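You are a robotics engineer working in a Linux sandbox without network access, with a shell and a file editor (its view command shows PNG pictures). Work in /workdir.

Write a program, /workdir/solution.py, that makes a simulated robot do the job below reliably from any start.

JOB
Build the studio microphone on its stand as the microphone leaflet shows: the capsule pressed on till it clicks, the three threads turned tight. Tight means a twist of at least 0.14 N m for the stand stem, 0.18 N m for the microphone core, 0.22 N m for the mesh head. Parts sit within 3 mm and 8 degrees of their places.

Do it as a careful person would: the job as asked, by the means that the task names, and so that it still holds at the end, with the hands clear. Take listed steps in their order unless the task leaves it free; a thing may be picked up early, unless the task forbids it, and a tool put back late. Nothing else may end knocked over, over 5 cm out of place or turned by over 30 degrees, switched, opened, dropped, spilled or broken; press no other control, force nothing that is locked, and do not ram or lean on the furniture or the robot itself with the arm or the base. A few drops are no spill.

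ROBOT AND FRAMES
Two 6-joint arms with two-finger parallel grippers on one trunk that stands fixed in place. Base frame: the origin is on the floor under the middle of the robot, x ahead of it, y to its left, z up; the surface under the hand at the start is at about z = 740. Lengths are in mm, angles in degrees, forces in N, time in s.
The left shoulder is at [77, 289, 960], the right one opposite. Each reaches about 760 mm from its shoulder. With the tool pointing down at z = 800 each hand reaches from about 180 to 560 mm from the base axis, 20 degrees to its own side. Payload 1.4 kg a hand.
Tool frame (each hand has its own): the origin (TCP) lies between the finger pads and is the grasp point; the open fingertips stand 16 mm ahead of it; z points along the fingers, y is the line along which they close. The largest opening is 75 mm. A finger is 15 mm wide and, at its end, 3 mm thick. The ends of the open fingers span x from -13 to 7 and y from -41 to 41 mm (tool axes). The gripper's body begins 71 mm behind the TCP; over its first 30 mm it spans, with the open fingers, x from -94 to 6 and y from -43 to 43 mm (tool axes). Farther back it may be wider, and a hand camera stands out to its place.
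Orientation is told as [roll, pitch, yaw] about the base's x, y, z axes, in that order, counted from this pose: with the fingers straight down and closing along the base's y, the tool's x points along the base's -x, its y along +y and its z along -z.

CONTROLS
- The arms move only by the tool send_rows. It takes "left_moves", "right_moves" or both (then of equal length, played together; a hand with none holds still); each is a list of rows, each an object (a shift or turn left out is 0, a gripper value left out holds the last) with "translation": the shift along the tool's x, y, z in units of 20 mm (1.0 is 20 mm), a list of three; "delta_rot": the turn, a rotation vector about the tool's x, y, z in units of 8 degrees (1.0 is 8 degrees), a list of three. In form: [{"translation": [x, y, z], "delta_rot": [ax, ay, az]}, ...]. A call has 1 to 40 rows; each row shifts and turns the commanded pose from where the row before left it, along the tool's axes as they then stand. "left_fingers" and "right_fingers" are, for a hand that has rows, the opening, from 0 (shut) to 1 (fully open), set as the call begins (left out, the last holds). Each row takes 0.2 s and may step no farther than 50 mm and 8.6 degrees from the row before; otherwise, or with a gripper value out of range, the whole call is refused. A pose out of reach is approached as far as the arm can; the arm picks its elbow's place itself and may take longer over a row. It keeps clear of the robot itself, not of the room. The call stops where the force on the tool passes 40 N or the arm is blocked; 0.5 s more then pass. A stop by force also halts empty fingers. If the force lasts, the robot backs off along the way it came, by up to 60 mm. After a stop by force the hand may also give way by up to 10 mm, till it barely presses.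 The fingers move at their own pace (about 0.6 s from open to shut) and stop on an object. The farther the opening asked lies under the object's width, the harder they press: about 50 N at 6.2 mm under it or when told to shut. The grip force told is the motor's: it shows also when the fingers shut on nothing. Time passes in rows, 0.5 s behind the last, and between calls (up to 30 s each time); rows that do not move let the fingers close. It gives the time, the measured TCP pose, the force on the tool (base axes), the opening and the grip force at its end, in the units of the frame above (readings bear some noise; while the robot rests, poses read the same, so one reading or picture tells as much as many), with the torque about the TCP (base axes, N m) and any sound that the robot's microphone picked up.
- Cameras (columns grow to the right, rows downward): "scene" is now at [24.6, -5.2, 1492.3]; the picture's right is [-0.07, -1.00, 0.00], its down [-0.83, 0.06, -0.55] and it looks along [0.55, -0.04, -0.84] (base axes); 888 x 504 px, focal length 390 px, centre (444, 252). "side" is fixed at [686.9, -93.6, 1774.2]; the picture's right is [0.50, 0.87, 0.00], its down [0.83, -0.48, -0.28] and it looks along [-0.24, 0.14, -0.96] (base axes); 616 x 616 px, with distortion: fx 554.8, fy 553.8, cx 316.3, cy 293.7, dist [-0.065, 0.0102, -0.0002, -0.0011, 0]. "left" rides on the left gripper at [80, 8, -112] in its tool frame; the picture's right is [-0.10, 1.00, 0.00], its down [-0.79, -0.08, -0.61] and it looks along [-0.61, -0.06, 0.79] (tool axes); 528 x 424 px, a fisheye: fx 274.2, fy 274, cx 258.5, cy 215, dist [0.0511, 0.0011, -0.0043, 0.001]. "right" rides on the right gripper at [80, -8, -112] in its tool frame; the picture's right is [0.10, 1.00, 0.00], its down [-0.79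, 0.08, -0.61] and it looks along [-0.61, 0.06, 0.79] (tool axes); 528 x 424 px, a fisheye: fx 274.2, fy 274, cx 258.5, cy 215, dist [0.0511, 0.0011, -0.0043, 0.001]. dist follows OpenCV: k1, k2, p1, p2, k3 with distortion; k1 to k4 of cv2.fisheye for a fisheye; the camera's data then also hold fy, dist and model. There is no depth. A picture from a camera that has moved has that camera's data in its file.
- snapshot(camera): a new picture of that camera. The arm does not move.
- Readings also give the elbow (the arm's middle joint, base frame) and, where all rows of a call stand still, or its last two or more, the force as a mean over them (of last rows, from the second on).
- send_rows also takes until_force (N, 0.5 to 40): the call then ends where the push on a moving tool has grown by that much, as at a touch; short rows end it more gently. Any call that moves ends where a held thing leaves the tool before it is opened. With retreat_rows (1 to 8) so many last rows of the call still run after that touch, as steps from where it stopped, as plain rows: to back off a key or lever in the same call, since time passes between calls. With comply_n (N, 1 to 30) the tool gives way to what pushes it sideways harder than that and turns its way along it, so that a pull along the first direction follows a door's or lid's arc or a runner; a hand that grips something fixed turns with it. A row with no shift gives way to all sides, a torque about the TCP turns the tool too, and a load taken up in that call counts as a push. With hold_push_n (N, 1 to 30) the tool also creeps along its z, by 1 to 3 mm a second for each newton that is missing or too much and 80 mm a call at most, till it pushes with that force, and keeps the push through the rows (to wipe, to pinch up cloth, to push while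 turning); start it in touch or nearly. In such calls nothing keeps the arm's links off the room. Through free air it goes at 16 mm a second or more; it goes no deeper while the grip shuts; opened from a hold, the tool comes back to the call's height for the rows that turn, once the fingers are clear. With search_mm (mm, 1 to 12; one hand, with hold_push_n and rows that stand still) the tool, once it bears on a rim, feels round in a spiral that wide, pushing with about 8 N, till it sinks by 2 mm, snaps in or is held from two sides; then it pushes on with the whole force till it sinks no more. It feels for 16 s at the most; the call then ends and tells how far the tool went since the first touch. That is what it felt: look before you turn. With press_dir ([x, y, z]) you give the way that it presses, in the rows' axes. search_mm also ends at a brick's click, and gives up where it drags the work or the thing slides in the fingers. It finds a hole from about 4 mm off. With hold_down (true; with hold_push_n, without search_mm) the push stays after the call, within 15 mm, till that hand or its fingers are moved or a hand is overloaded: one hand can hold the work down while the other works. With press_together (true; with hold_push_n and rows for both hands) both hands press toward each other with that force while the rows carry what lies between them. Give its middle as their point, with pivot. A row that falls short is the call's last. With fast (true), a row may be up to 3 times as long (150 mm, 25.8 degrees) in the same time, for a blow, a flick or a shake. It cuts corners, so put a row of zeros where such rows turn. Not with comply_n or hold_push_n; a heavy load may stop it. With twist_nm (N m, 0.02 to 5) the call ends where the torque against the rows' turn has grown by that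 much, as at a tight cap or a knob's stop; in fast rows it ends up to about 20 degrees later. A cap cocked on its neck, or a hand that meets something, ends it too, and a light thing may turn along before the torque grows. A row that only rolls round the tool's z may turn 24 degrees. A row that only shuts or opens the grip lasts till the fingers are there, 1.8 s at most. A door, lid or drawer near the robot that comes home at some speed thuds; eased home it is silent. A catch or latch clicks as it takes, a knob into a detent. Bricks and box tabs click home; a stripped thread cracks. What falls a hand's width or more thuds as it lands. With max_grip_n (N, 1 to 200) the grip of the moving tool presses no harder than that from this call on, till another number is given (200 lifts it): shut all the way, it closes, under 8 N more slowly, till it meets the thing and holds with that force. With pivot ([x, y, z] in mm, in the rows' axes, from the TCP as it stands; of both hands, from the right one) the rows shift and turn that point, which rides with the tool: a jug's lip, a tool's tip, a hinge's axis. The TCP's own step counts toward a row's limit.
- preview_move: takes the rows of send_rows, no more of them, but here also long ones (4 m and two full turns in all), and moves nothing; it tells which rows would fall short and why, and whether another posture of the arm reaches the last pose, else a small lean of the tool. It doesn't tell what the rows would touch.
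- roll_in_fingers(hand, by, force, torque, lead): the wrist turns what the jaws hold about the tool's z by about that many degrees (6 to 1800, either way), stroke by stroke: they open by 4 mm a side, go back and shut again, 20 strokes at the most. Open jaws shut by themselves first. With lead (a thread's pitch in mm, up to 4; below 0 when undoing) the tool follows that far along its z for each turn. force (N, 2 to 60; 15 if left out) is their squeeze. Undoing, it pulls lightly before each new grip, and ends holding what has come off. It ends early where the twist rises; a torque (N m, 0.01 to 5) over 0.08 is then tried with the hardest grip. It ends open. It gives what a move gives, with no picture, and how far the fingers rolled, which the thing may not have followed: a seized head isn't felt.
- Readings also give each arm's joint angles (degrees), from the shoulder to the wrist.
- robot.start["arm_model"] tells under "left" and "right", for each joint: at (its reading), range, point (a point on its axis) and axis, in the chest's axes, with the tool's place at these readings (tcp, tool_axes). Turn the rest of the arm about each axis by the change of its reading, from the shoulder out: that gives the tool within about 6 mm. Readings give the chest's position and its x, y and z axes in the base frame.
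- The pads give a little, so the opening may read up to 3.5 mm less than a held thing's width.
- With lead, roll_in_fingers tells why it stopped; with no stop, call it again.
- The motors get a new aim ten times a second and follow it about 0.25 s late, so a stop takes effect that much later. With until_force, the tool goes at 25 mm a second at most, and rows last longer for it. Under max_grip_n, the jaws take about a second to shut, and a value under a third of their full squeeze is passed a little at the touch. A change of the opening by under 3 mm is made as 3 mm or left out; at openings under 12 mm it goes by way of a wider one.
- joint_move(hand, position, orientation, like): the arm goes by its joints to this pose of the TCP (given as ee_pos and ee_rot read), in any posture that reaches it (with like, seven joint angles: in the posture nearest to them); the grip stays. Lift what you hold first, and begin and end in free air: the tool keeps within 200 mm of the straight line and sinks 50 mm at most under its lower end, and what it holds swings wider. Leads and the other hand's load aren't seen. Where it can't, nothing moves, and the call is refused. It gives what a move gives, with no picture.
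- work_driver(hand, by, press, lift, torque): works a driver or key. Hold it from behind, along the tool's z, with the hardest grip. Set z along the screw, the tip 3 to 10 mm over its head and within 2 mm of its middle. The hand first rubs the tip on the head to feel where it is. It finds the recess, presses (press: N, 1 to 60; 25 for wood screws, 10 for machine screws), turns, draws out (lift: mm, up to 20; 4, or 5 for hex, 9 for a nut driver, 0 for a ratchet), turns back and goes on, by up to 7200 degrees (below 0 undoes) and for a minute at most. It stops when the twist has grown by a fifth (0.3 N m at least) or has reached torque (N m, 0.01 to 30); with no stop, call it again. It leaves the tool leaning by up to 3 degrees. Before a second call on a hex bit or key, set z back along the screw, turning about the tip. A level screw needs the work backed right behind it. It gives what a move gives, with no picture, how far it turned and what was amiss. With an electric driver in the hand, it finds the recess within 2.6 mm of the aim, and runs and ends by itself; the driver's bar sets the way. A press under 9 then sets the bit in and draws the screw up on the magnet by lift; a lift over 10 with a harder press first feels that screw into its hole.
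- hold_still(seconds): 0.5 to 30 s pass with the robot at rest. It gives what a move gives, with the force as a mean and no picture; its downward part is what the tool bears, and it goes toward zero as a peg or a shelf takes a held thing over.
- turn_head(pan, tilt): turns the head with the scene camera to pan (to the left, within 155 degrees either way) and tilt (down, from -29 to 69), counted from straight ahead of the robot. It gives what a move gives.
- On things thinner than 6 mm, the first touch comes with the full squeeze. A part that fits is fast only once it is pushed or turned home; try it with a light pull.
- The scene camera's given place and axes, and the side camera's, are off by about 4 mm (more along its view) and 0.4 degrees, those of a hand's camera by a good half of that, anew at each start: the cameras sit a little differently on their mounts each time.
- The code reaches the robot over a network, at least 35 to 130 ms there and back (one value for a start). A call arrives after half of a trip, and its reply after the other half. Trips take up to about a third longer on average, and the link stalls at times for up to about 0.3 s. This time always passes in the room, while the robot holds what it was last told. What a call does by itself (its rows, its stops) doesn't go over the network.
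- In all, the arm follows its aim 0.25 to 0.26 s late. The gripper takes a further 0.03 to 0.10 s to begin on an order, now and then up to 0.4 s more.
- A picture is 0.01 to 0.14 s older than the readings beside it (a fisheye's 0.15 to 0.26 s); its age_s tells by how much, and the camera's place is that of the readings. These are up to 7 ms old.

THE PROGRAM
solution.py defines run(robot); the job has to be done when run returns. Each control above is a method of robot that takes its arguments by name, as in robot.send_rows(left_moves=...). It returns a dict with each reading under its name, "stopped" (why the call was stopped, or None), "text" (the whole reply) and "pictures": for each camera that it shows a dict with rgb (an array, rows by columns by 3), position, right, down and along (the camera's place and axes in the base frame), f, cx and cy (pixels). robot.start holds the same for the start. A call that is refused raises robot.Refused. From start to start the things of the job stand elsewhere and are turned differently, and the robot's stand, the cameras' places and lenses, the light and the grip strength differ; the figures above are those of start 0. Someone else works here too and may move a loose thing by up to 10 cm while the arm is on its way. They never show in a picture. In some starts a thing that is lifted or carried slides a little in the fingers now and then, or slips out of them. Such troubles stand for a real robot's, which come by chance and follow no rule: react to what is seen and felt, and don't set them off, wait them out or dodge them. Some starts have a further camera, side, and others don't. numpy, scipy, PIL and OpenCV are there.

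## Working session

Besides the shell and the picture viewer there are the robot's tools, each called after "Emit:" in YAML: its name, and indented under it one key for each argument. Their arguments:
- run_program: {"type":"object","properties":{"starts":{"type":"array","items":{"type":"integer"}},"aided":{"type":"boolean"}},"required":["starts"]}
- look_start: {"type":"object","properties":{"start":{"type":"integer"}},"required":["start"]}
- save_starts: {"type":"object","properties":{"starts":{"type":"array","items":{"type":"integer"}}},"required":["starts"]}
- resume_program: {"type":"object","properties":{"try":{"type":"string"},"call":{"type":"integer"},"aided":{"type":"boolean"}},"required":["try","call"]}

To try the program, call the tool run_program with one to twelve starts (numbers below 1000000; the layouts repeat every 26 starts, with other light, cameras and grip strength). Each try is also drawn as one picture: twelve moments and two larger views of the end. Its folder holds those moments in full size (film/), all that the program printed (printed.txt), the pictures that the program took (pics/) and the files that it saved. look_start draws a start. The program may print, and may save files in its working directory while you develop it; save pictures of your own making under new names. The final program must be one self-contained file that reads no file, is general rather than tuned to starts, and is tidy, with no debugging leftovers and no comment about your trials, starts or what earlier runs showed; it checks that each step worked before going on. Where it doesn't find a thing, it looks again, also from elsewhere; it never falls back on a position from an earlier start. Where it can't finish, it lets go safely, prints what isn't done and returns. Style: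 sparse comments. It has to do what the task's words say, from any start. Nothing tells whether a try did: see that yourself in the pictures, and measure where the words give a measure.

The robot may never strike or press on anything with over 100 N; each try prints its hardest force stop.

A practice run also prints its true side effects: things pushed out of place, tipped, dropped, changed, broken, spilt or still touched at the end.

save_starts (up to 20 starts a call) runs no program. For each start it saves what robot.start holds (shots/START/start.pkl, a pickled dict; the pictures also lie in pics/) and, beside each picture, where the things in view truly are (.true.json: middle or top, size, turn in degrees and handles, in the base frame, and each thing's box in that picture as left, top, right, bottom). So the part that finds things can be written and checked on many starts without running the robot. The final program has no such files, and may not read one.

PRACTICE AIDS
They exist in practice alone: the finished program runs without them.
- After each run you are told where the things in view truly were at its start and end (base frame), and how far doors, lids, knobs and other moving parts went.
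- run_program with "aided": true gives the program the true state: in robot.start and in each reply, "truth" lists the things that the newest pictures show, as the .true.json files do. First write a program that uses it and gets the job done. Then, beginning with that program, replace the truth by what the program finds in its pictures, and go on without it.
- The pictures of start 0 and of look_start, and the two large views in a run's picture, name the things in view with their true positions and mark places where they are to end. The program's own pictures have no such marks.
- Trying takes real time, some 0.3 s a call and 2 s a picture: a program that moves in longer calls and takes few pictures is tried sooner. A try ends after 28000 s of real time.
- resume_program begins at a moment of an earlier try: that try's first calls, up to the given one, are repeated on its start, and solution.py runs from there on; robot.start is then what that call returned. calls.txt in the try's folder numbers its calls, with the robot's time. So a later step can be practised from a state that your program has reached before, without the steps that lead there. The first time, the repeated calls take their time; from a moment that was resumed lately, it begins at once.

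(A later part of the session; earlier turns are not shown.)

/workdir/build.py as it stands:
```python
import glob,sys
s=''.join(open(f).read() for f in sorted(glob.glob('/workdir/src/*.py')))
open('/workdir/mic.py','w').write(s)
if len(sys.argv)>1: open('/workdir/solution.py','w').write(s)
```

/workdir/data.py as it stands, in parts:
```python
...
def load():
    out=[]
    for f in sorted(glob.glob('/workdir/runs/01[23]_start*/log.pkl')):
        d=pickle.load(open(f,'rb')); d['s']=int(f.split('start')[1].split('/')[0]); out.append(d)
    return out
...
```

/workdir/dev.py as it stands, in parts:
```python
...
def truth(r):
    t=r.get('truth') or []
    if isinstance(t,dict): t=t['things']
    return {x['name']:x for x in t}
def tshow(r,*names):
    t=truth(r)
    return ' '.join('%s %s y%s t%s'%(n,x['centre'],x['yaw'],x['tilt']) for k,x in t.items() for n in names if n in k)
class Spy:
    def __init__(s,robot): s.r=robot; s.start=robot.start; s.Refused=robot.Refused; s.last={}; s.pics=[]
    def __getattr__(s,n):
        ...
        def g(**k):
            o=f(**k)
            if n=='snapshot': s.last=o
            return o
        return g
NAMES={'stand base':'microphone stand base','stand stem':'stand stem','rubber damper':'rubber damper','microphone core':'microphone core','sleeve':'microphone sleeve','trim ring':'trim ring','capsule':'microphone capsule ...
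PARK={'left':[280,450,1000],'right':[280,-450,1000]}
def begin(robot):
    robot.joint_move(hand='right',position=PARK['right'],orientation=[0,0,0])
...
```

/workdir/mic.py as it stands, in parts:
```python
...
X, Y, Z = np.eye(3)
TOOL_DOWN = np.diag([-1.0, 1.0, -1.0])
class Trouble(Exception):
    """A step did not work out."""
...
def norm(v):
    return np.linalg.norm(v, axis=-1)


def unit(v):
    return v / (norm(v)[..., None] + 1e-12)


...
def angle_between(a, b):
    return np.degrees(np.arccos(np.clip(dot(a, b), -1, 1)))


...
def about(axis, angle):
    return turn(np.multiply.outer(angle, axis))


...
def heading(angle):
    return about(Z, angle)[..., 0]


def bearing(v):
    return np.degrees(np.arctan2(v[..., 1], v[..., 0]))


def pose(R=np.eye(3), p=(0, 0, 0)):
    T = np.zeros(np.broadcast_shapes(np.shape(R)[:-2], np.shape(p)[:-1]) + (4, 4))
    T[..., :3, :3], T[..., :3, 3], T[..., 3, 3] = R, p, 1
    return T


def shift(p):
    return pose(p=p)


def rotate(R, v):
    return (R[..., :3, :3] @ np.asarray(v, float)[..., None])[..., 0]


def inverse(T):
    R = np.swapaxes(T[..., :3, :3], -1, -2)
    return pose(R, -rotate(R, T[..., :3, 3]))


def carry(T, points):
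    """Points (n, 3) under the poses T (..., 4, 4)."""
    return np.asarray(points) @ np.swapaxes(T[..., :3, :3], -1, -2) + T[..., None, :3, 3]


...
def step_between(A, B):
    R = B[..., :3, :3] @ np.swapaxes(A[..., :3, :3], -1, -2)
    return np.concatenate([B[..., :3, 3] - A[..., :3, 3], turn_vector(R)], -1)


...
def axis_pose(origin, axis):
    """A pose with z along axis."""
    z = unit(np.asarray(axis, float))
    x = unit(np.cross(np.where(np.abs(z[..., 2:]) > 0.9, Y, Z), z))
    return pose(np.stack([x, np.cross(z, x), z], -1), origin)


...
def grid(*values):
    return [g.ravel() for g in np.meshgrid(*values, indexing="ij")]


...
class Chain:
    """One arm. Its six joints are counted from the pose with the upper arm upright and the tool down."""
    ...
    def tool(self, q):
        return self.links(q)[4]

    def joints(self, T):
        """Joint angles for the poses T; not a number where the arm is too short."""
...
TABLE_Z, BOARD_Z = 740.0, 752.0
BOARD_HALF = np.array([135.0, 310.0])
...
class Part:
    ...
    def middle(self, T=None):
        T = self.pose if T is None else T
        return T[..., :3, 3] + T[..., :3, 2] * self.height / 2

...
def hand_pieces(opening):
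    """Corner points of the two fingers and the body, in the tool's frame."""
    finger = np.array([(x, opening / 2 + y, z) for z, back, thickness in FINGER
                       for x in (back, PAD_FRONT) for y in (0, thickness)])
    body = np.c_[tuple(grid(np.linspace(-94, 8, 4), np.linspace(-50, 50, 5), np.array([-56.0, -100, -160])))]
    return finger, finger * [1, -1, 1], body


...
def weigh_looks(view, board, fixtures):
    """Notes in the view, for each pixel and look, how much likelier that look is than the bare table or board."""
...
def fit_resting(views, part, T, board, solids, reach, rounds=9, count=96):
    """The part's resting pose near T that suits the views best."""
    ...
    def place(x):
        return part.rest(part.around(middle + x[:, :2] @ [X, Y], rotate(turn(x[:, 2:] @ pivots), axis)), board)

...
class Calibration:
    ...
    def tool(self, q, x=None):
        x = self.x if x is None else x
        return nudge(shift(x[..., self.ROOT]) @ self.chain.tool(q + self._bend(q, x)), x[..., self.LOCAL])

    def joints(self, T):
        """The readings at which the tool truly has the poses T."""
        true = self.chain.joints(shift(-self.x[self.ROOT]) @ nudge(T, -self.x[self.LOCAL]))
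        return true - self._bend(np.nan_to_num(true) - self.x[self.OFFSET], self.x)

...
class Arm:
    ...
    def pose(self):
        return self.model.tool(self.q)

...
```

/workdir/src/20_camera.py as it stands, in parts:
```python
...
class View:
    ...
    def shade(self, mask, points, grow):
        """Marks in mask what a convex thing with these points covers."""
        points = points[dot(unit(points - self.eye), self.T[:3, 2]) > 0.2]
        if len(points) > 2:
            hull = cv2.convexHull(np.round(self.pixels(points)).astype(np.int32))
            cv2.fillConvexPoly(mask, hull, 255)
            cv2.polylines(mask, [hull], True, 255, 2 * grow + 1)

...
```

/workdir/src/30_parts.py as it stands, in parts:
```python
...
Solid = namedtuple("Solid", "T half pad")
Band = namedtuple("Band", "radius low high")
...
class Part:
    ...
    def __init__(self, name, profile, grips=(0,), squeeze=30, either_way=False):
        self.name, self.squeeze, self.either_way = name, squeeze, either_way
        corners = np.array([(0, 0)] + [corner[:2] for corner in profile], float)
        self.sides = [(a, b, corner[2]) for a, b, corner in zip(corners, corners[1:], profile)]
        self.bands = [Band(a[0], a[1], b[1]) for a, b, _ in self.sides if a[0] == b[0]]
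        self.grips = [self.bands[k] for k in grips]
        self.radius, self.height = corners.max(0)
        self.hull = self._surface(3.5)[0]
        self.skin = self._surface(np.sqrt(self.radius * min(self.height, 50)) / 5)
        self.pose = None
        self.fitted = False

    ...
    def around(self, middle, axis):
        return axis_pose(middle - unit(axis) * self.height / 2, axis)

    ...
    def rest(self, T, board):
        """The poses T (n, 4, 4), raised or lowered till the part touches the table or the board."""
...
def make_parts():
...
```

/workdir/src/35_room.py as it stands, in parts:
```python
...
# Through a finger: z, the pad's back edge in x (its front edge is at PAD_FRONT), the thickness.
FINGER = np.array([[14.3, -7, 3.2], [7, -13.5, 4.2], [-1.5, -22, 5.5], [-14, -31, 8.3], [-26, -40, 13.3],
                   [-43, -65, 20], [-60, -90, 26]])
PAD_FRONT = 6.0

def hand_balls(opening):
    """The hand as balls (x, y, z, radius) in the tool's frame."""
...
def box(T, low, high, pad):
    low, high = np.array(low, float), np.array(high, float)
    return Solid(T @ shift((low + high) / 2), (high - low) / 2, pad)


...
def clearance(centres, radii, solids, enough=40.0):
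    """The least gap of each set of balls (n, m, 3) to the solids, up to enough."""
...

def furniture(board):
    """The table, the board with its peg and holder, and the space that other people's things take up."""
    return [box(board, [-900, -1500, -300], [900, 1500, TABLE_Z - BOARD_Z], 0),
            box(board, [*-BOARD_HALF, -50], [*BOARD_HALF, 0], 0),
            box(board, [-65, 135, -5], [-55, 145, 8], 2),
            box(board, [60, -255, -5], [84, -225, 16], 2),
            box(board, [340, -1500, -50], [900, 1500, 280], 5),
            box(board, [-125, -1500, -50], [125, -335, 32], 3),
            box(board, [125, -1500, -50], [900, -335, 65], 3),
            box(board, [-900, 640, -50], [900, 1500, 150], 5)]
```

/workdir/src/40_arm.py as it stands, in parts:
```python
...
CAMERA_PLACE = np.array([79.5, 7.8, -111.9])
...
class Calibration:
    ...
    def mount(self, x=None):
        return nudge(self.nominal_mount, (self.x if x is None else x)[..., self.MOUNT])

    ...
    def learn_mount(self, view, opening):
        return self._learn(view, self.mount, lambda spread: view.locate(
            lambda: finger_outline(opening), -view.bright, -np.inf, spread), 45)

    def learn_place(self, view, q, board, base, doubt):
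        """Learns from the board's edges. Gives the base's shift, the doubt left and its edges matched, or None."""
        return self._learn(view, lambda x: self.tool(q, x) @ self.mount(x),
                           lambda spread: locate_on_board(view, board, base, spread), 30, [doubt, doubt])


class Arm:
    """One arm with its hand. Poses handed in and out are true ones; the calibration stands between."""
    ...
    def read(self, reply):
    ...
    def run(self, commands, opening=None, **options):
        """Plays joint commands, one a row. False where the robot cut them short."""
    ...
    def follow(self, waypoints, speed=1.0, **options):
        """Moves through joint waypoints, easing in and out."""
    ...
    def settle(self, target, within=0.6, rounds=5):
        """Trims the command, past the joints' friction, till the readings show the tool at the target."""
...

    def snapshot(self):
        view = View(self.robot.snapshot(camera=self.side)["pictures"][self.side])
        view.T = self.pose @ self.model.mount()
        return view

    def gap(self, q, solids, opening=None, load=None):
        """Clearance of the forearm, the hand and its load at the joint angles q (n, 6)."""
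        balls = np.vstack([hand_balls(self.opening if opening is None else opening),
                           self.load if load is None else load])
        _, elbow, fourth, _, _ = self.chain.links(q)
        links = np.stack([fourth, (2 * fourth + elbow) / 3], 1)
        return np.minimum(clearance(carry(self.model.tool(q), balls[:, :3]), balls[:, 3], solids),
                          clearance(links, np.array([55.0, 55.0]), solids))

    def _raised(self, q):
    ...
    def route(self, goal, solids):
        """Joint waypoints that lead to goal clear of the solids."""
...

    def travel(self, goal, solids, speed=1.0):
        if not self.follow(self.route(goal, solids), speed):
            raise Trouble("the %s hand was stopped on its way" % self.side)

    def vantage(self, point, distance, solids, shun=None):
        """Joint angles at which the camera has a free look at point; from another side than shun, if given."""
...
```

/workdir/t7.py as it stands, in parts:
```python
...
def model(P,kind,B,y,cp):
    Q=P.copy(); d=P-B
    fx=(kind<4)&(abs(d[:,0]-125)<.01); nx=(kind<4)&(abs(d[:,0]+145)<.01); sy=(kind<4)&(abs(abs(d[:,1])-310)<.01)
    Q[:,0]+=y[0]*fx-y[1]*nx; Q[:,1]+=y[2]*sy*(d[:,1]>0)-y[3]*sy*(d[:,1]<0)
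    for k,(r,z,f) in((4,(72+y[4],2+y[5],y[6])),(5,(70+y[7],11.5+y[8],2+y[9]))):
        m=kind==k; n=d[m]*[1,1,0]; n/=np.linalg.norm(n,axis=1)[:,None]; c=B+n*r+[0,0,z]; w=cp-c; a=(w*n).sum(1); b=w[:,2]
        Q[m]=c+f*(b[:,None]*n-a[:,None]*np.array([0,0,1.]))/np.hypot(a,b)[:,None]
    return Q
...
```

```bash
cd /workdir; python3 - <<'EOF'
from dev import *
np.set_printoptions(precision=2,suppress=True,linewidth=220)
o=pickle.load(open('runs/015_start6/fr.pkl','rb'))
s=pickle.load(open('/workdir/shots/6/start.pkl','rb')); c=Chain(s,'left')
print(o[0][2][0][3]['text'])
for h,q0,rec in o:
    for d,cmd,q,r in rec:
        j=np.array(r['left_joint angles']); 
        print('%4.1f'%d,q-q0,j,np.array(r['left_elbow']),np.array(r['left_ee_pos']),np.array(r['left_ee_rot']),r['chest position'])
EOF
```

```text
time: 8.3
left_ee_pos: [388.4, 214.8, 887.0]
left_ee_rot: [0.7, -11.1, -17.3]
left_wrist_force: [4.2, -0.8, 1.2]
left_moment: [0.01, 0.09, -0.05]
left_gripper_width: 75.2
left_gripper_force: 0.0
left_joint angles: [15.0, 17.0, 0.0, 105.5, 46.3, 90.2, -2.3]
left_elbow: [154.1, 275.1, 1211.9]
right_ee_pos: [281.8, -451.8, 999.6]
right_ee_rot: [-0.6, 0.0, 0.1]
right_wrist_force: [1.6, -0.5, 0.9]
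right_moment: [-0.04, -0.04, -0.04]
right_gripper_width: 75.2
right_gripper_force: 0.0
right_joint angles: [-29.4, 7.2, 0.0, 92.5, 80.0, 90.5, -29.5]
right_elbow: [106.0, -326.0, 1222.1]
left joints allow a turn about the tool's z of: [120.0, -120.0]
chest position: [-0.1, 0.1, 960.0]
chest axes: [[1.0, 0.0, 0.0], [0.0, 1.0, 0.0], [0.0, 0.0, 1.0]]
head pan, tilt: [-0.1, 58.0]
 1.5 [1.42 1.07 1.51 1.27 1.18 1.2 ] [ 15.   17.    0.  105.5  46.3  90.2  -2.3] [ 154.1  275.1 1211.9] [388.4 214.8 887. ] [  0.7 -11.1 -17.3] [-0.1, 0.1, 960.0]
 1.2 [1.11 1.12 1.47 1.26 1.33 1.41] [ 15.3  17.1   0.  105.5  46.3  90.3  -2.1] [ 154.1  274.1 1211.8] [388.2 213.2 886.9] [  0.8 -11.1 -17.4] [-0.1, 0.1, 960.0]
 0.9 [1.05 1.11 1.3  1.05 1.06 1.17] [ 15.3  17.1   0.  105.3  46.1  90.1  -2.3] [ 154.1  274.1 1211.8] [389.8 211.8 887.7] [  0.6 -11.5 -17.7] [-0.1, 0.1, 960.0]
 0.6 [0.57 0.71 1.2  0.54 0.95 0.87] [ 15.8  16.7   0.  105.1  45.7  90.   -2.6] [ 151.8  274.  1212.9] [392.1 208.1 890.4] [  0.6 -12.5 -18.5] [-0.1, 0.1, 960.0]
 0.3 [0.45 0.46 0.75 0.16 0.49 0.42] [ 15.9  16.4   0.  104.8  45.3  89.5  -3.1] [ 150.9  274.  1213.2] [395.9 205.2 893.9] [  0.3 -13.6 -19.1] [-0.1, 0.1, 960.0]
 0.0 [0.17 0.13 0.17 0.28 0.39 0.21] [ 16.2  16.1   0.  104.2  45.3  89.4  -3.3] [ 149.   274.2 1213.8] [398.4 202.6 898.4] [  0.3 -14.4 -19.6] [-0.1, 0.1, 960.0]
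-1.5 [-1.41 -1.19 -1.33 -1.4  -1.22 -1.34] [ 17.8  14.7   0.  102.7  43.7  87.9  -4.8] [ 142.8  273.1 1215. ] [410.2 184.9 914.1] [ -0.5 -19.  -22.9] [-0.1, 0.1, 960.0]
-1.3 [-1.35 -1.14 -1.33 -1.35 -1.17 -1.21] [ 17.7  14.8   0.  102.7  43.7  87.9  -4.7] [ 142.8  273.1 1215. ] [410.1 185.4 913.8] [ -0.5 -18.9 -22.7] [-0.1, 0.1, 960.0]
-1.1 [-1.16 -1.22 -1.2  -1.3  -1.19 -1.29] [ 17.5  14.8   0.  102.8  43.8  87.8  -4.8] [ 143.1  273.8 1215. ] [409.7 186.8 913.6] [ -0.5 -18.8 -22.6] [-0.1, 0.1, 960.0]
-0.9 [-1.11 -1.03 -1.08 -0.73 -1.01 -0.99] [ 17.5  14.9   0.  103.   44.3  88.1  -4.4] [ 144.1  274.1 1215. ] [406.8 188.4 911.5] [ -0.5 -17.9 -22.2] [-0.1, 0.1, 960.0]
-0.7 [-0.99 -1.02 -0.58 -0.86 -0.75 -0.92] [ 17.4  15.    0.  103.4  44.3  88.3  -4.4] [ 144.1  274.1 1215. ] [405.2 190.4 909.1] [ -0.3 -17.5 -22. ] [-0.1, 0.1, 960.0]
-0.5 [-0.79 -0.86 -0.27 -0.83 -0.63 -0.64] [ 17.2  15.1   0.  103.7  44.3  88.4  -4.2] [ 144.9  274.  1215. ] [403.8 192.3 906.7] [ -0.3 -17.  -21.5] [-0.1, 0.1, 960.0]
-0.4 [-0.53 -0.84 -0.29 -0.73 -0.61 -0.61] [ 16.9  15.1   0.  103.7  44.3  88.5  -4.1] [ 144.9  274.  1215. ] [404.  194.  906.6] [ -0.3 -16.9 -21.2] [-0.1, 0.1, 960.0]
 0.0 [-0.2  -0.07 -0.14 -0.18 -0.18 -0.19] [ 16.6  15.8   0.  104.   44.8  88.9  -3.7] [ 148.1  274.  1214. ] [401.1 198.  901.1] [ -0.1 -15.4 -20.4] [-0.1, 0.1, 960.0]
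 0.0 [-0.25 -0.09 -0.13 -0.17 -0.16 -0.13] [ 16.6  15.8   0.  104.   44.8  88.8  -3.7] [ 148.1  274.  1214. ] [400.9 197.7 901.2] [ -0.1 -15.4 -20.4] [-0.1, 0.1, 960.0]
 0.0 [-0.23 -0.08 -0.15 -0.16 -0.17 -0.15] [ 16.6  15.8   0.  104.   44.8  88.8  -3.7] [ 148.1  274.  1214. ] [401.  197.8 901.2] [ -0.1 -15.4 -20.4] [-0.1, 0.1, 960.0]
 0.0 [-0.23 -0.08 -0.15 -0.16 -0.17 -0.15] [ 16.6  15.8   0.  104.   44.8  88.8  -3.7] [ 148.1  274.  1214. ] [401.  197.8 901.2] [ -0.1 -15.4 -20.4] [-0.1, 0.1, 960.0]
 1.5 [1.28 1.21 1.53 1.42 1.26 1.22] [15.5 22.   0.  90.4 26.9 89.  -1.1] [ 173.9  267.9 1205.1] [533.1 166.4 956.4] [ -0.1 -40.8 -16.9] [-0.1, 0.1, 960.0]
 1.2 [1.23 1.2  1.39 1.27 1.29 1.26] [15.6 21.9  0.  90.4 26.6 89.  -1. ] [ 173.9  267.9 1205.1] [534.1 165.7 957.7] [ -0.1 -41.1 -16.9] [-0.1, 0.1, 960.0]
 0.9 [1.01 1.2  1.23 1.14 1.13 1.21] [15.8 21.9  0.  90.2 26.5 88.8 -1.1] [ 173.9  267.9 1205.1] [534.6 163.2 959.1] [ -0.2 -41.4 -17.2] [-0.1, 0.1, 960.0]
 0.6 [0.74 0.93 0.91 0.83 0.76 0.83] [16.1 21.6  0.  89.9 26.2 88.5 -1.4] [ 173.1  267.  1205. ] [536.1 159.5 964.1] [ -0.2 -42.3 -18. ] [-0.1, 0.1, 960.0]
 0.3 [0.5  0.64 0.57 0.58 0.32 0.51] [16.3 21.3  0.  89.6 25.9 88.1 -1.7] [ 171.   267.  1205.9] [537.4 155.9 969.4] [ -0.3 -43.2 -18.7] [-0.1, 0.1, 960.0]
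 0.0 [ 0.12  0.51 -0.1   0.68  0.    0.02] [16.7 21.2  0.  88.9 26.1 87.9 -2.2] [ 171.   267.  1205.9] [538.5 151.5 974.7] [ -0.1 -43.9 -19.8] [-0.1, 0.1, 960.0]
-1.5 [-1.44 -1.3  -0.96 -1.4  -1.19 -1.21] [18.2 19.5  0.  87.9 24.  86.5 -3.5] [ 163.   265.9 1209. ] [ 542.6  133.2 1001.3] [  0.5 -48.7 -23.5] [-0.1, 0.1, 960.0]
-1.3 [-1.31 -1.28 -0.91 -1.57 -1.19 -1.29] [18.1 19.4  0.  88.  23.9 86.5 -3.6] [ 163.   265.9 1209. ] [ 543.4  134.2 1001.2] [  0.6 -48.8 -23.5] [-0.1, 0.1, 960.0]
-1.1 [-1.1  -1.15 -1.14 -1.15 -1.28 -1.32] [17.9 19.5  0.  87.9 24.2 86.5 -3.6] [ 163.   267.2 1208.9] [ 543.5  135.9 1000.7] [  0.5 -48.5 -23.3] [-0.1, 0.1, 960.0]
-0.9 [-0.99 -1.21 -0.9  -1.24 -1.21 -1.  ] [17.8 19.5  0.  88.  24.2 86.6 -3.3] [ 163.   267.2 1208.9] [543.2 137.  999.7] [  0.2 -48.4 -22.7] [-0.1, 0.1, 960.0]
-0.7 [-0.97 -1.08 -0.67 -1.02 -0.77 -0.85] [17.8 19.6  0.  88.3 24.4 87.1 -3.1] [ 163.   267.2 1208.9] [542.2 138.7 996.4] [  0.4 -47.8 -22.4] [-0.1, 0.1, 960.0]
-0.5 [-0.77 -0.88 -0.56 -0.74 -0.59 -0.75] [17.6 19.8  0.  88.4 24.6 87.2 -3. ] [ 163.8  266.9 1208. ] [541.7 141.2 993.2] [  0.4 -47.2 -22. ] [-0.1, 0.1, 960.0]
-0.4 [-0.44 -1.   -0.25 -0.72 -0.75 -0.64] [17.3 19.8  0.  88.6 24.7 87.1 -2.9] [ 164.1  268.1 1208. ] [541.2 143.8 992. ] [  0.1 -47.  -21.5] [-0.1, 0.1, 960.0]
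 0.0 [-0.37 -0.36  0.13 -0.27 -0.01 -0.07] [17.1 20.4  0.  89.1 25.1 87.6 -2.4] [ 167.1  267.  1207.8] [539.3 146.8 982.8] [  0.1 -45.5 -20.5] [-0.1, 0.1, 960.0]
 0.0 [-0.15 -0.28  0.08  0.   -0.11 -0.1 ] [17.  20.4  0.  89.1 25.4 87.7 -2.4] [ 167.   267.  1207.1] [539.1 148.6 981.8] [  0.  -45.2 -20.3] [-0.1, 0.1, 960.0]
 0.0 [-0.15 -0.28  0.08  0.   -0.11 -0.1 ] [17.  20.4  0.  89.1 25.4 87.7 -2.4] [ 167.   267.  1207.1] [539.1 148.6 981.8] [  0.  -45.2 -20.3] [-0.1, 0.1, 960.0]
 0.0 [-0.15 -0.28  0.08  0.   -0.11 -0.1 ] [17.  20.4  0.  89.1 25.4 87.7 -2.4] [ 167.   267.  1207.1] [539.1 148.6 981.8] [  0.  -45.2 -20.3] [-0.1, 0.1, 960.0]
```

```bash
cd /workdir; python3 - <<'EOF'
from dev import *
np.set_printoptions(precision=2,suppress=True,linewidth=220)
o=pickle.load(open('runs/015_start6/fr.pkl','rb'))
s=pickle.load(open('/workdir/shots/6/start.pkl','rb')); c=Chain(s,'left')
sg=np.array([-1,1,1,1,1,1])
for h,q0,rec in o:
    J=np.array([r['left_joint angles'] for _,_,_,r in rec])[:,[0,1,3,4,5,6]]*sg; Q=np.array([q for _,_,q,_ in rec])
    print((J-Q).mean(0),(J-Q).std(0))
    qj=J-[0,0,90,90,90,0]
    P=np.array([r['left_ee_pos'] for _,_,_,r in rec]); e=P-c.tool(qj)[:,:3,3]; print('pos resid',e.mean(0),e.std(0))
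    for (d,cmd,q,r),x in zip(rec,qj): print(d,cmd-x, np.array(r['left_wrist_force']),np.array(r['left_moment']))
print(s['arm_model']['left']['at'],s['left_joint angles'],s['arm_model']['left']['range'])
print(s['right_joint angles'],Chain(s,'right').joints(pose(Rotation.from_euler("xyz", s["right_ee_rot"], degrees=True).as_matrix() @ TOOL_DOWN,s['right_ee_pos'])))
EOF
```

```text
[ 0.02 -0.03 90.05 89.98 89.96 -0.02] [0.03 0.05 0.07 0.06 0.05 0.04]
pos resid [ 0.15 -0.08  0.07] [0.2  0.18 0.2 ]
1.5 [ 0.11  0.47 -0.01  0.27  0.37  0.32] [ 4.2 -0.8  1.2] [ 0.01  0.09 -0.05]
1.2 [ 0.11  0.07 -0.31 -0.03 -0.03 -0.18] [ 0.  -0.2  0.1] [0.02 0.02 0.01]
0.9 [-0.19 -0.23 -0.41 -0.13 -0.13 -0.28] [-1.4  1.1 -1.1] [0.03 0.05 0.01]
0.6 [ 0.01 -0.13 -0.51 -0.03 -0.33 -0.28] [ 2.4 -0.3 -1.1] [0.   0.04 0.01]
0.3 [-0.19 -0.13 -0.51  0.07 -0.13 -0.08] [ 1.7 -0.7 -0.8] [0.05 0.04 0.02]
0 [-0.19 -0.13 -0.21 -0.23 -0.33 -0.18] [ 4.8 -0.7  0.1] [0.04 0.05 0.  ]
-1.5 [-0.09 -0.23 -0.21 -0.13 -0.33 -0.18] [ 0.4 -0.9  0.5] [0.05 0.06 0.06]
-1.3 [ 0.01 -0.13 -0.01  0.07 -0.13 -0.08] [ 1.   0.3 -0.2] [-0.01 -0.01 -0.04]
-1.1 [0.01 0.07 0.09 0.17 0.17 0.22] [ 1.3 -0.5  0.4] [ 0.02 -0.02  0.02]
-0.9 [ 0.21  0.17  0.09 -0.13  0.07  0.02] [-5.3  1.3 -1.9] [-0.01  0.01 -0.06]
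-0.7 [ 0.31  0.27 -0.11  0.07  0.07  0.22] [-2.6  0.4 -0.9] [ 0.02  0.01 -0.03]
-0.5 [ 0.31  0.37 -0.21  0.27  0.17  0.22] [-4.9  1.9  0.2] [ 0.03 -0.04 -0.02]
-0.4 [ 0.11  0.47 -0.11  0.37  0.17  0.22] [-0.6  0.2  0.7] [ 0.01 -0.02 -0.03]
0 [ 0.21  0.17 -0.01  0.27  0.17  0.22] [-4.9  1.4 -0.9] [-0.04 -0.05 -0.02]
0 [ 0.21  0.17 -0.01  0.27  0.27  0.22] [-1.7 -0.2 -0.3] [-0.01 -0.02 -0.03]
0 [ 0.21  0.17 -0.01  0.27  0.27  0.22] [-1.2 -0.1 -0.2] [ 0.01 -0.03 -0.01]
0 [ 0.21  0.17 -0.01  0.27  0.27  0.22] [-1.8  0.  -0.4] [-0.01  0.   -0.06]
[ 0.   -0.03 90.05 89.99 90.02 -0.02] [0.03 0.05 0.06 0.04 0.07 0.04]
pos resid [ 0.17 -0.14  0.1 ] [0.2  0.21 0.22]
1.5 [ 0.19  0.24  0.01 -0.    0.25  0.35] [-6.6  2.7 -1.9] [-0.05 -0.08 -0.02]
1.2 [-0.01  0.04 -0.29 -0.   -0.05 -0.05] [ 4.  -1.2  1.3] [ 0.04  0.09 -0.02]
0.9 [-0.11 -0.26 -0.39 -0.2  -0.15 -0.25] [ 0.4 -0.5 -1.2] [ 0.01 -0.01  0.01]
0.6 [-0.11 -0.26 -0.39 -0.2  -0.15 -0.25] [-1.7 -0.1 -1.5] [0.03 0.01 0.04]
0.3 [-0.21 -0.26 -0.39 -0.2  -0.05 -0.25] [ 0.8  0.1 -1. ] [0.   0.   0.04]
0 [-0.11 -0.46  0.01 -0.7  -0.15 -0.05] [ 0.3 -0.1 -0.3] [-0.01  0.03  0.01]
-1.5 [-0.11 -0.26 -0.49 -0.1  -0.25 -0.25] [-2.9  2.4 -2.4] [-0.04 -0.03 -0.02]
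-1.3 [-0.01  0.04 -0.39  0.2  -0.05  0.05] [ 2.1 -0.8  0.8] [0.02 0.   0.05]
-1.1 [-0.01  0.14 -0.09  0.1   0.15  0.25] [-0.6  0.3 -0.6] [-0.05 -0.03 -0.01]
-0.9 [0.09 0.34 0.01 0.3  0.25 0.15] [-2.4  0.  -0.5] [-0.01 -0.03 -0.02]
-0.7 [ 0.29  0.44 -0.09  0.3  -0.05  0.15] [ 2.1 -1.4  1.9] [ 0.01  0.05 -0.02]
-0.5 [0.29 0.44 0.01 0.3  0.05 0.25] [-1.3 -0.3 -0.1] [-0.03 -0.07  0.02]
-0.4 [ 0.09  0.54 -0.09  0.3   0.25  0.25] [2.2 0.1 2.2] [0.02 0.02 0.  ]
0 [ 0.29  0.34 -0.19  0.3   0.15  0.15] [-5.7  1.6 -2.6] [-0.05 -0.04 -0.02]
0 [ 0.19  0.34 -0.19 -0.    0.05  0.15] [-1.5  0.9 -0.5] [ 0.   -0.03  0.  ]
0 [ 0.19  0.34 -0.19 -0.    0.05  0.15] [-2.6  0.2  0.5] [-0.01  0.   -0.02]
0 [ 0.19  0.34 -0.19 -0.    0.05  0.15] [-2.   0.  -0.5] [ 0.    0.   -0.04]
[15.3, 12.11, 0.0, 93.26, 74.32, 90.14, 15.31] [15.3, 12.1, 0.0, 93.3, 74.3, 90.1, 15.3] [[-148.0, 173.0], [-88.0, 118.0], [0.0, 0.0], [2.0, 175.0], [-88.0, 88.0], [2.0, 178.0], [-118.0, 118.0]]
[42.6, 15.2, 0.0, 77.3, 86.8, 90.3, 42.6] [ 42.58  15.23 -12.71  -3.24  -0.25 -42.58]
```

```bash
cd /workdir
python3 - <<'EOF'
import re
p='/workdir/src/30_parts.py'; s=open(p).read()
s=s.replace('''        self.bands = [Band(a[0], a[1], b[1]) for a, b, _ in self.sides if a[0] == b[0]]
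''','''        walls = [(a[0], a[1], b[1]) for a, b, _ in self.sides if a[0] == b[0]]
        runs = [list(run) for _, run in itertools.groupby(walls, lambda wall: wall[0])]
        self.bands = [Band(run[0][0], run[0][1], run[-1][2]) for run in runs]
''')
open(p,'w').write(s)
p='/workdir/src/35_room.py'; s=open(p).read()
s=s.replace('''FINGER = np.array([[14.3, -7, 3.2]''','''FINGER = np.array([[14.7, -8, 3.2]''').replace("PAD_FRONT = 6.0","PAD_FRONT = 7.0")
s=s.replace('''def furniture(board):
    """The table, the board with its peg and holder, and the space that other people's things take up."""
    return [box(board, [-900, -1500, -300], [900, 1500, TABLE_Z - BOARD_Z], 0),
            box(board, [*-BOARD_HALF, -50], [*BOARD_HALF, 0], 0),
            box(board, [-65, 135, -5], [-55, 145, 8], 2),
''','''def rod(a, b, radius, pad=0):
    return Solid(axis_pose((a + b) / 2, b - a), (radius, norm(b - a) / 2), pad)


def floors(board):
    return [box(board, [-900, -1500, -300], [900, 1500, TABLE_Z - BOARD_Z], 0),
            box(board, [*-BOARD_HALF, -50], [*BOARD_HALF, 0], 0)]


def furniture(board):
    """The board's peg and holder, the robot's own stand, and the space that other people's things take up."""
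    return [box(board, [-65, 135, -5], [-55, 145, 8], 2),
''').replace('''            box(board, [340, -1500, -50]''','''            box(pose(), [-400, -470, 0], [185, 470, 895], 10),
            box(board, [340, -1500, -50]''')
open(p,'w').write(s)
p='/workdir/src/40_arm.py'; s=open(p).read()
s=s.replace('''        _, elbow, fourth, _, _ = self.chain.links(q)
        links = np.stack([fourth, (2 * fourth + elbow) / 3], 1)
        return np.minimum(clearance(carry(self.model.tool(q), balls[:, :3]), balls[:, 3], solids),
                          clearance(links, np.array([55.0, 55.0]), solids))
''','''        shoulder, elbow, fourth, _, _ = self.chain.links(q)
        T = self.model.tool(q)
        links = np.stack([fourth, (2 * fourth + elbow) / 3], 1)
        upper = shoulder[:, None] + np.linspace(-0.2, 1, 7)[:, None] * (elbow - shoulder)[:, None]
        own = norm(upper - carry(T, [CAMERA_PLACE * [1, 0, 1]])).min(1) - 88
        return np.min([clearance(carry(T, balls[:, :3]), balls[:, 3], solids),
                       clearance(links, np.array([55.0, 55.0]), solids), np.where(own < 0, own, np.inf)], 0)

    def solids(self):
        """The arm as it stands, for the other one to keep clear of."""
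        shoulder, elbow, fourth, centre, _ = self.chain.links(self.q)
        T, half = self.pose, self.opening / 2
        return [rod(shoulder, elbow, 15, 45), rod(elbow, fourth, 20, 45), rod(fourth, centre, 10, 45),
                box(T, [-94, -48, -200], [8, 48, -56], 10), box(T, [8, -20, -140], [105, 20, -95], 10),
                box(T, [-65, -half - 22, -56], [7, half + 22, -20], 10),
                box(T, [-32, -half - 8, -20], [7, half + 8, 16], 10)]
''')
open(p,'w').write(s)
EOF
cat > src/50_grasp.py <<'EOF'


# ---------------------------------------------------------------- choosing grips

# The part's pose in the tool's frame, the width between the pads, and what the grip's weakness costs.
Grip = namedtuple("Grip", "H width cost")
Move = namedtuple("Move", "arm grip spin target")
SPINS = np.arange(0, 360, 10.0)
MARGIN = 6.0
REGRIP_COST = 1.5


def grips_of(part):
    """Grips across the part's walls; the part leans in the plane of the pads."""
    grips = []
    for band, lean in itertools.product(part.grips, np.arange(-130, 131, 10.0)):
        R = about(Y, 180 + lean)
        inward, up = -R[:, 0], R[:, 2]
        wall = np.arange(band.low + 0.5, band.high)
        corner = np.array([PAD_FRONT if lean >= 0 else -8, 0, 16])
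        wider = [solid for solid in part.solids(0, pose()) if solid.half[0] > band.radius]
        hand, fingers = hand_balls(2 * band.radius + 2 * MARGIN), hand_balls(2 * band.radius)
        found = []
        for low, offset in itertools.product(np.arange(band.low - 14, band.high, 2.0), np.arange(-12, 13, 2.0)):
            H = pose(R, corner + offset * inward - low * up)
            line = H[:3, 3] + wall[:, None] * up + np.outer([-1.5, 0, 1.5], inward)[:, None]
            touch = ((line[..., 0] > -9) & (line[..., 0] < 6.5) & (line[..., 2] > -12) & (line[..., 2] < 15.5)).sum(1).min()
            lever = abs(low + 8 - part.height / 2) * part.radius / 2000
            found.append((low, offset, H, 3 * max(0, 1 - touch / 18) ** 2 + lever if touch >= 4 else np.inf))
        for _, group in itertools.groupby(found, lambda grip: (grip[0] + 4) // 6 if part.height > 15 else grip[0]):
            _, _, H, cost = min(group, key=lambda grip: grip[3] + 0.02 * abs(grip[1]))
            back = inverse(H)[None]
            if (np.isfinite(cost) and clearance(carry(back, hand[:, :3]), hand[:, 3], part.solids(0, pose()))[0] > 2
                    and clearance(carry(back, fingers[:, :3]), fingers[:, 3], wider)[0] > 0.5):
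                grips.append(Grip(H, 2 * band.radius, cost))
    return grips


def tool_for(T, spin, H):
    return T @ pose(about(Z, spin)) @ inverse(H)


def lifted(T, height):
    """Tool poses raised within the plane of the pads."""
    closing = T[..., :3, 1]
    return shift(height * unit(Z - closing[..., 2:] * closing)) @ T


def posture_cost(arm, T, solids, floors, opening, rise):
    """How awkward it is to have the tool at the poses T (n, 4, 4) and to rise from there."""
    cost = np.full(len(T), np.inf)
    balls = hand_balls(opening)
    at = np.flatnonzero((T[:, 2, :3] @ balls[:, :3].T - balls[:, 3]).min(1) + T[:, 2, 3] > TABLE_Z)
    at = at[arm.chain.room(arm.chain.joints(T[at])) > -5]
    q = arm.model.joints(T[at])
    room = np.minimum(arm.chain.room(q), arm.chain.room(arm.model.joints(lifted(T[at], rise))))
    at, q, room = at[room > 2], q[room > 2], room[room > 2]
    low = clearance(carry(T[at], balls[:, :3]), balls[:, 3], floors)
    at, q, room, low = (values[low > 0.6] for values in (at, q, room, low))
    gap = arm.gap(q, solids, opening, np.zeros((0, 4)))
    cost[at] = np.where(gap > 0.5, 2 * np.maximum(0, 1 - room / 15) ** 2 + 2 * np.maximum(0, 1 - gap / 12) ** 2
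                        + 0.7 * np.maximum(0, 1 - low / 4) + 2 * T[at, 2, 1] ** 2
                        + (q[:, 4] / 110) ** 2 + (q[:, 5] / 200) ** 2, np.inf)
    return cost


def reach_costs(arm, poses, grips, solids, floors, rise=30):
    """For each pose of the part and each grip, the least cost and the spin about the part's axis that gives it."""
    costs = np.empty((len(poses), len(grips), len(SPINS)))
    widths = np.array([grip.width for grip in grips])
    for width in np.unique(widths):
        H = np.array([grip.H for grip in grips if grip.width == width])
        T = poses[:, None, None] @ tool_for(pose(), SPINS, H[:, None])
        costs[:, widths == width] = posture_cost(arm, T.reshape(-1, 4, 4), solids, floors, width + 2 * MARGIN,
                                                 rise).reshape(T.shape[:3])
    return costs.min(-1), SPINS[costs.argmin(-1)]


def resting_places(part, board, solids, arms):
    """Poses, upright and lying, at free spots of the board within easy reach."""
    size = np.hypot(part.radius, part.height / 2)
    x, y = grid(*[np.arange(size + 8 - half, half - size - 7, 10.0) for half in BOARD_HALF])
    spots = carry(board, np.c_[x, y, 0 * x + 12])
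    free = clearance(spots[:, None], np.zeros(1), solids, size + 45) - size
    cost = np.min([np.abs(norm(spots[:, :2] - arm.chain.root[:2]) - 330) for arm in arms], 0) / 4 - free
    cost[free < 12] = np.inf
    poses = []
    while np.isfinite(cost.min()) and len(poses) < 8:
        spot = spots[cost.argmin()]
        cost[norm(spots - spot) < 75] = np.inf
        axes = np.vstack([Z, heading(np.arange(0, 360, 45.0))]) if part.height > 15 else Z[None]
        poses.append(part.rest(part.around(spot, axes), board))
    return np.vstack(poses) if poses else np.zeros((0, 4, 4))


def plan_move(part, grips, arms, finish, board, solids, shunned=()):
    """The next move of the part: straight to its place (target None), or to a resting place for a better grip.

    finish gives, for each arm and grip, the cost of putting the part in its place.
    """
    weak = np.array([grip.cost for grip in grips])
    start, spins = np.array([reach_costs(arm, part.pose[None], grips, solids, floors(board)) for arm in arms])[:, :, 0].swapaxes(0, 1)
    start = start + weak + 1.0 * np.array([[sum(move.arm is arm and angle_between(move.grip.H[:3, 2], grip.H[:3, 2]) < 15
                                                for move in shunned) for grip in grips] for arm in arms])
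    total, targets = (start + finish)[None], [None]
    if total.min() > 2 * REGRIP_COST:
        places = resting_places(part, board, solids, arms)
        there = np.stack([reach_costs(arm, places, grips, solids, floors(board))[0] for arm in arms], 1)
        left = (there + weak + finish).min((1, 2)) + REGRIP_COST
        for _ in range(2):
            onward = np.minimum(finish, (there + left[:, None, None]).min(0, initial=np.inf))
            left = (there + weak + onward).min((1, 2)) + REGRIP_COST
        total, targets = np.vstack([total, start + there + left[:, None, None]]), targets + list(places)
    if not np.isfinite(total.min()):
        raise Trouble("no grip on the %s leads to its place" % part.name)
    target, arm, grip = np.unravel_index(total.argmin(), total.shape)
    return Move(arms[arm], grips[grip], spins[arm, grip], targets[target]), total.min()
EOF
python3 build.py
cat >> dev.py <<'EOF'
SEAT={'stand stem':24,'rubber damper':66,'microphone core':76,'sleeve':94,'trim ring':142,'capsule':158,'mesh head':151}
def truth_pose(part,t,sign=1):
    ax=about(Z,t['yaw']+90*sign)@about(Y,t['tilt'])@Z
    return part.around(np.array(t['centre'],float),ax)
EOF
cat > t20.py <<'EOF'
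from dev import *
import json,glob,time
class R: pass
order=['stand stem','rubber damper','microphone core','sleeve','trim ring','capsule','mesh head']
G={p.name:grips_of(p) for p in make_parts()[1:]}; print({k:len(v) for k,v in G.items()})
for s in eval(sys.argv[1]):
    r=R(); r.start=pickle.load(open('shots/%d/start.pkl'%s,'rb')); tr={}
    for f in glob.glob('shots/%d/pics/*.true.json'%s): tr.update({t['name']:t for t in json.load(open(f))['things']})
    board=shift(np.round(np.array(tr['pop shield']['centre'])+[-72,240,0],-1)*[1,1,0]+[0,0,752])
    arms=[Arm(r,h) for h in('left','right')]
    parts={p.name:p for p in make_parts()}; base=board@shift([10,0,0]); parts['stand base'].pose=base
    for n in order: parts[n].pose=truth_pose(parts[n],tr[NAMES[n]])
    print('== start',s,base[:2,3])
    for n in order:
        p=parts[n]; goal=base@shift([0,0,SEAT[n]]); t=time.time()
        sol=furniture(board)+[box(board,[62,-282,120],[82,-198,204],5),box(board,[66,-250,0],[78,-230,120],5),box(base,[-65,-14,0],[-39,14,28],0)]+[x for o in parts.values() if o is not p for x in o.solids(0)]
        fin=np.array([reach_costs(a,goal[None],G[n],sol,floors(board),80 if n=='sleeve' else 30)[0][0] for a in arms])
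        txt=''
        for sg in ((1,-1) if tr[NAMES[n]]['tilt']>10 else (1,)):
            p.pose=truth_pose(p,tr[NAMES[n]],sg); txt+=' |'
            for k in range(4):
                try: m,c=plan_move(p,G[n],arms,fin,board,sol)
                except Trouble as e: txt+=' NONE'; break
                lean=np.degrees(np.arctan2(-m.grip.H[0,2],-m.grip.H[2,2]))
                txt+=' %s a%.0f w%.0f c%.1f'%(m.arm.side[0],lean,m.grip.width,c)
                if m.target is None: break
                txt+=' >%s(%.0f,%.0f)'%('U' if m.target[2,2]>.9 else 'L',*m.target[:2,3]); p.pose=m.target
        print('  %-16s %.0fs'%(n,time.time()-t),txt,flush=True); p.pose=goal
EOF
time python3 t20.py "[6,3]"
```

```text
{'stand stem': 244, 'rubber damper': 254, 'microphone core': 311, 'sleeve': 271, 'trim ring': 248, 'capsule': 148, 'mesh head': 267}
== start 6 [430.  30.]
  stand stem       0s  | l a70 w24 c3.0 | l a-60 w24 c0.7
  rubber damper    0s  | l a30 w34 c1.4 | l a10 w34 c1.3
  microphone core  7s  | l a-50 w33 c0.4 | l a120 w33 c1.6 >L(418,228) l a80 w33 c0.1
  sleeve           0s  | l a20 w44 c0.0
  trim ring        0s  | r a40 w46 c2.5
  capsule          0s  | r a-20 w25 c1.7
  mesh head        0s  | r a30 w45 c0.0
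== start 3 [530.  30.]
  stand stem       4s  | l a-50 w24 c1.0 | l a90 w24 c2.5 >L(404,89) l a60 w24 c0.3
  rubber damper    0s  | l a50 w34 c1.9
  microphone core  0s  | l a80 w33 c0.2 | l a80 w33 c0.3
  sleeve           1s  | l a40 w44 c0.0
  trim ring        0s  | l a50 w46 c2.5
  capsule          0s  | l a50 w25 c0.9
  mesh head        14s  | r a-50 w45 c6.6 >L(425,133) l a80 w45 c0.1 | r a130 w45 c6.1 >L(402,-220) r a80 w45 c0.1
real	0m31.377s
user	0m31.441s
sys	0m4.521s
```

```bash
cd /workdir; head -c 1200 runs/015_start6/calls.txt; ls runs/015_start6 runs/015_start6/film | head -40
cat > src/60_bench.py <<'EOF'


# ---------------------------------------------------------------- the bench

PARK = {"left": [280, 450, 1000], "right": [280, -450, 1000]}


class Bench:
    """The two arms and what is known of the things before them."""

    def __init__(self, robot):
        self.robot = robot
        self.arms = [Arm(robot, side) for side in PARK]
        self.base, *self.parts = make_parts()
        self.board, self.shield = None, None
        self.base_doubt = 1.5

    def other(self, arm):
        return self.arms[arm is self.arms[0]]

    def solids(self, *without):
        """Everything on the table but the given parts."""
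        found = furniture(self.board) + [box(self.base.pose, [-65, -14, 0], [-39, 14, 28], 0)]
        found += [box(self.shield, [-3, -8, 0], [3, 8, 130], 3), Solid(self.shield @ pose(about(Y, 90), [0, 0, 163]), (38, 5), 4)]
        for part in [self.base] + self.parts:
            if part.pose is not None and part not in without:
                found += part.solids(0)
        return found

    def obstacles(self, arm, *without):
        return floors(self.board) + self.solids(*without) + self.other(arm).solids()

    def look(self, arm):
        """A picture from the hand, which also trims the arm's calibration and the base's place."""
        view = arm.snapshot()
        if arm.opening > 20 and not len(arm.load):
            arm.model.learn_mount(view, arm.opening)
        view.T = arm.pose @ arm.model.mount()
        for piece in hand_pieces(arm.opening):
            view.shade(view.covered, carry(arm.pose, piece), 2)
        found = arm.model.learn_place(view, arm.q, self.board, self.base.pose[:3, 3], self.base_doubt)
        view.placed = found is not None
        if view.placed and found[2] > 15:
            self.base.pose = shift([*found[0], 0]) @ self.base.pose
            self.base_doubt = max(0.5, found[1])
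        return view

    def park(self, arm):
        goal = arm.chain.joints(pose(TOOL_DOWN, PARK[arm.side]))
        if np.abs(arm.q - goal).max() > 3:
            arm.travel(goal, self.obstacles(arm))

    def hover(self, arm, T, height, *without, **options):
        """Travels to a pose over T, as near to that height as the arm can."""
        q = arm.model.joints(lifted(T, height - np.arange(0, height, 5.0)[:, None]))
        q = q[arm.chain.room(q) > 1]
        if not len(q):
            raise Trouble("a pose is out of reach")
        arm.travel(q[0], self.obstacles(arm, *without), **options)

    def rise(self, arm, height):
        q = arm.model.joints(lifted(arm.pose, np.arange(2, height + 1, 2.0)[:, None]))
        arm.follow(q[np.minimum.accumulate(arm.chain.room(q)) > 0.5], 0.5)

    def close_on(self, arm, part, T, width):
        """Goes in to the tool pose T and grips the part. Gives the part's pose in the tool's frame."""
        arm.line(lifted(T, 10), 0.6)
        arm.settle(lifted(T, 10), 1.0, 2)
        arm.line(T, 0.4)
        arm.settle(T, 0.8, 3)
        H = inverse(arm.pose) @ part.pose
        arm.grip(part.squeeze)
        if not -4.5 < arm.opening - width < 2.5:
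            raise Trouble("the grip on the %s failed" % part.name)
        return axis_pose(H[:3, 3] * [1, 0, 1], H[:3, 2] * [1, 0, 1])
EOF
python3 - <<'EOF'
p='/workdir/src/40_arm.py'; s=open(p).read()
s=s.replace('''    def snapshot(self):''','''    def grip(self, force):
        return self.run([self.command] * 6, 0, max_grip_n=force)

    def snapshot(self):''')
s=s.replace('''    def travel(self, goal, solids, speed=1.0):
        if not self.follow(self.route(goal, solids), speed):''','''    def travel(self, goal, solids, speed=1.0, **options):
        if not self.follow(self.route(goal, solids), speed, **options):''')
open(p,'w').write(s)
p='/workdir/src/50_grasp.py'; s=open(p).read()
s=s.replace('''def lifted(T, height):''','''def tool_like(T, H, old):
    """The tool pose that has the part at T in the grip H and closes most nearly as old does."""
    return tool_for(T, bearing(old[:3, 1] @ T[:3, :3]) - bearing(Y @ H[:3, :3]), H)


def lifted(T, height):''')
open(p,'w').write(s)
p='/workdir/dev.py'; s=open(p).read()
s=s.replace("s.last={}; s.pics=[]","s.last={}; s.n=0; s.tr=dict(truth(robot.start))").replace("            if n=='snapshot': s.last=o\n","            s.n+=1\n            if n=='snapshot': s.last=o; s.tr.update(truth(o))\n")
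s=s.replace("PARK={'left':[280,450,1000],'right':[280,-450,1000]}\n","")
s+='''
def checkpoint(b,name,**extra):
    r=b.robot; b.robot=None
    for a in b.arms: a.robot=None
    pickle.dump((b,r.n,extra),open(name+'.pkl','wb')); print('CHECKPOINT',name,'call',r.n)
    b.robot=r
    for a in b.arms: a.robot=r
def restore(robot,f):
    b,n,extra=pickle.load(open('/workdir/runs/'+f+'.pkl','rb')); r=Spy(robot); r.n=n; b.robot=r
    for a in b.arms: a.robot=r
    return b,extra
def tbench(robot):
    robot=Spy(robot); b=Bench(robot)
    for a in b.arms[::-1]:
        r=robot.joint_move(hand=a.side,position=PARK[a.side],orientation=[0,0,0]); a.read(r); a.command=a.chain.joints(pose(TOOL_DOWN,PARK[a.side]))
    robot.turn_head(pan=0,tilt=58); robot.snapshot(camera='scene'); tr=robot.tr
    b.board=shift(np.round(np.array(tr['pop shield']['centre'])+[-72,240,0],-1)*[1,1,0]+[0,0,752])
    b.base.pose=b.board@shift([10,0,0]); b.shield=b.board@shift([72,-240,0])
    for p in b.parts: p.pose=truth_pose(p,tr[NAMES[p.name]])
    return b
def tlocate(b,p,v):
    t=b.robot.tr[NAMES[p.name]]; F=[]
    weigh_looks(v,b.board,[])
    for sg in (1,-1):
        F.append(fit_resting([v],p,truth_pose(p,t,sg),b.board,b.solids(p),0.7))
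    f=max(F,key=lambda f:f.score); p.pose=f.pose
    print('  locate',p.name,'err',p.middle()-t['centre'],'axis',p.pose[:3,2].round(2).tolist(),[round(f.score) for f in F])
def tpick(b,p,finish):
    grips=grips_of(p)
    a=min(b.arms,key=lambda a:norm(a.chain.root-p.middle()))
    b.park(b.other(a))
    q=a.vantage(p.middle(),220,b.obstacles(a,p))
    if q is not None:
        a.travel(q,b.obstacles(a),opening=60); tlocate(b,p,b.look(a))
    m,c=plan_move(p,grips,b.arms,finish(grips),b.board,b.solids(p)); a=m.arm
    print('  plan',p.name,a.side,'lean %.0f'%lean_of(m.grip.H),m.grip.H[:3,3],'w',m.grip.width,'cost %.1f'%c,None if m.target is None else m.target[:3,2:].T)
    b.park(b.other(a))
    T=tool_for(p.pose,m.spin,m.grip.H)
    b.hover(a,T,45,opening=m.grip.width+2*MARGIN); tlocate(b,p,b.look(a))
    T=tool_like(p.pose,m.grip.H,T)
    H=b.close_on(a,p,T,m.grip.width); print('  gripped',a.opening,a.reply[a.side+'_gripper_force'],'miss',step_between(T,a.pose))
    a.load=np.c_[carry(H,p.balls()[:,:3]),p.balls()[:,3]]; p.pose=None
    b.rise(a,40)
    return m,H
def lean_of(H): return np.degrees(np.arctan2(-H[0,2],-H[2,2]))
'''
open(p,'w').write(s)
EOF
python3 build.py
cat > solution.py <<'EOF'
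import sys
sys.path.insert(0,'/workdir')
from dev import *
def run(robot):
    b=tbench(robot); p=b.parts[0]
    for a in b.arms:
        for y,d in((np.sign(a.chain.root[1])*170,400),(0,300)):
            a.travel(a.vantage(b.board[:3,3]+[0,y,0],d,b.obstacles(a,b.base)),b.obstacles(a)); b.look(a)
        b.park(a)
    print('base',b.base.pose[:3,3])
    goal=b.base.pose@shift([0,0,24])
    def finish(grips):
        c=np.array([reach_costs(a,goal[None],grips,b.solids(p),floors(b.board))[0][0] for a in b.arms])
        return c+np.array([4*(not 10<lean_of(g.H)<55) for g in grips])
    while 1:
        m,H=tpick(b,p,finish); a=m.arm
        if m.target is None: break
        g=Grip(H,m.grip.width,0); c,s=reach_costs(a,m.target[None],[g],b.solids(p),floors(b.board))
        T=tool_for(m.target,s[0,0],H); b.hover(a,T,40); b.look(a); a.line(lifted(T,8),.5); a.settle(lifted(T,8),1,2); a.line(lifted(T,-1.5),.3); a.settle(lifted(T,-1),1,1)
        print('put',step_between(T,a.pose)); a.fingers(g.width+12); a.load=np.zeros((0,4)); p.pose=m.target; b.rise(a,45)
    g=Grip(H,m.grip.width,0); c,s=reach_costs(a,goal[None],[g],b.solids(p),floors(b.board))
    T=tool_for(goal,s[0,0],H); b.hover(a,T,30); b.look(a); a.line(lifted(T,14),.5); a.settle(lifted(T,14))
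    o=b.other(a); o.travel(o.vantage(goal[:3,3]+[0,0,20],170,b.obstacles(o,b.base),a.pose[:3,3]+rotate(a.pose,CAMERA_PLACE)),b.obstacles(o)); b.look(o); b.look(a)
    print(tshow(b.robot.last,'stem'),'belief',p.middle(a.pose@H),a.q)
    checkpoint(b,'hover',H=H,T=T,side=a.side)
EOF
```

```text
1 1.6 s joint_move
2 2.9 s joint_move
3 4.0 s turn_head
4 4.1 s snapshot
5 6.9 s send_rows
6 8.3 s send_rows
7 9.1 s send_rows
8 9.9 s send_rows
9 10.6 s send_rows
10 11.4 s send_rows
11 12.2 s send_rows
12 13.6 s send_rows
13 14.3 s send_rows
14 15.1 s send_rows
15 15.9 s send_rows
16 16.7 s send_rows
17 17.4 s send_rows
18 18.2 s send_rows
19 19.2 s send_rows
20 20.0 s send_rows
21 20.7 s send_rows
22 21.5 s send_rows
23 23.5 s send_rows
24 25.0 s send_rows
25 25.9 s send_rows
26 26.9 s send_rows
27 27.9 s send_rows
28 28.9 s send_rows
29 29.8 s send_rows
30 31.2 s send_rows
31 32.0 s send_rows
32 32.8 s send_rows
33 33.5 s send_rows
34 34.3 s send_rows
35 35.1 s send_rows
36 35.9 s send_rows
37 36.8 s send_rows
38 37.6 s send_rows
39 38.4 s send_rows
40 39.2 s send_rows
41 42.5 s send_rows
runs/015_start6:
calls.txt
film
film.png
fr.pkl
pics
printed.txt
solution.py

runs/015_start6/film:
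00_0s.png
01_4s.png
02_9s.png
03_9s.png
04_14s.png
05_20s.png
06_25s.png
07_31s.png
08_37s.png
09_37s.png
10_43s.png
11_43s.png
```

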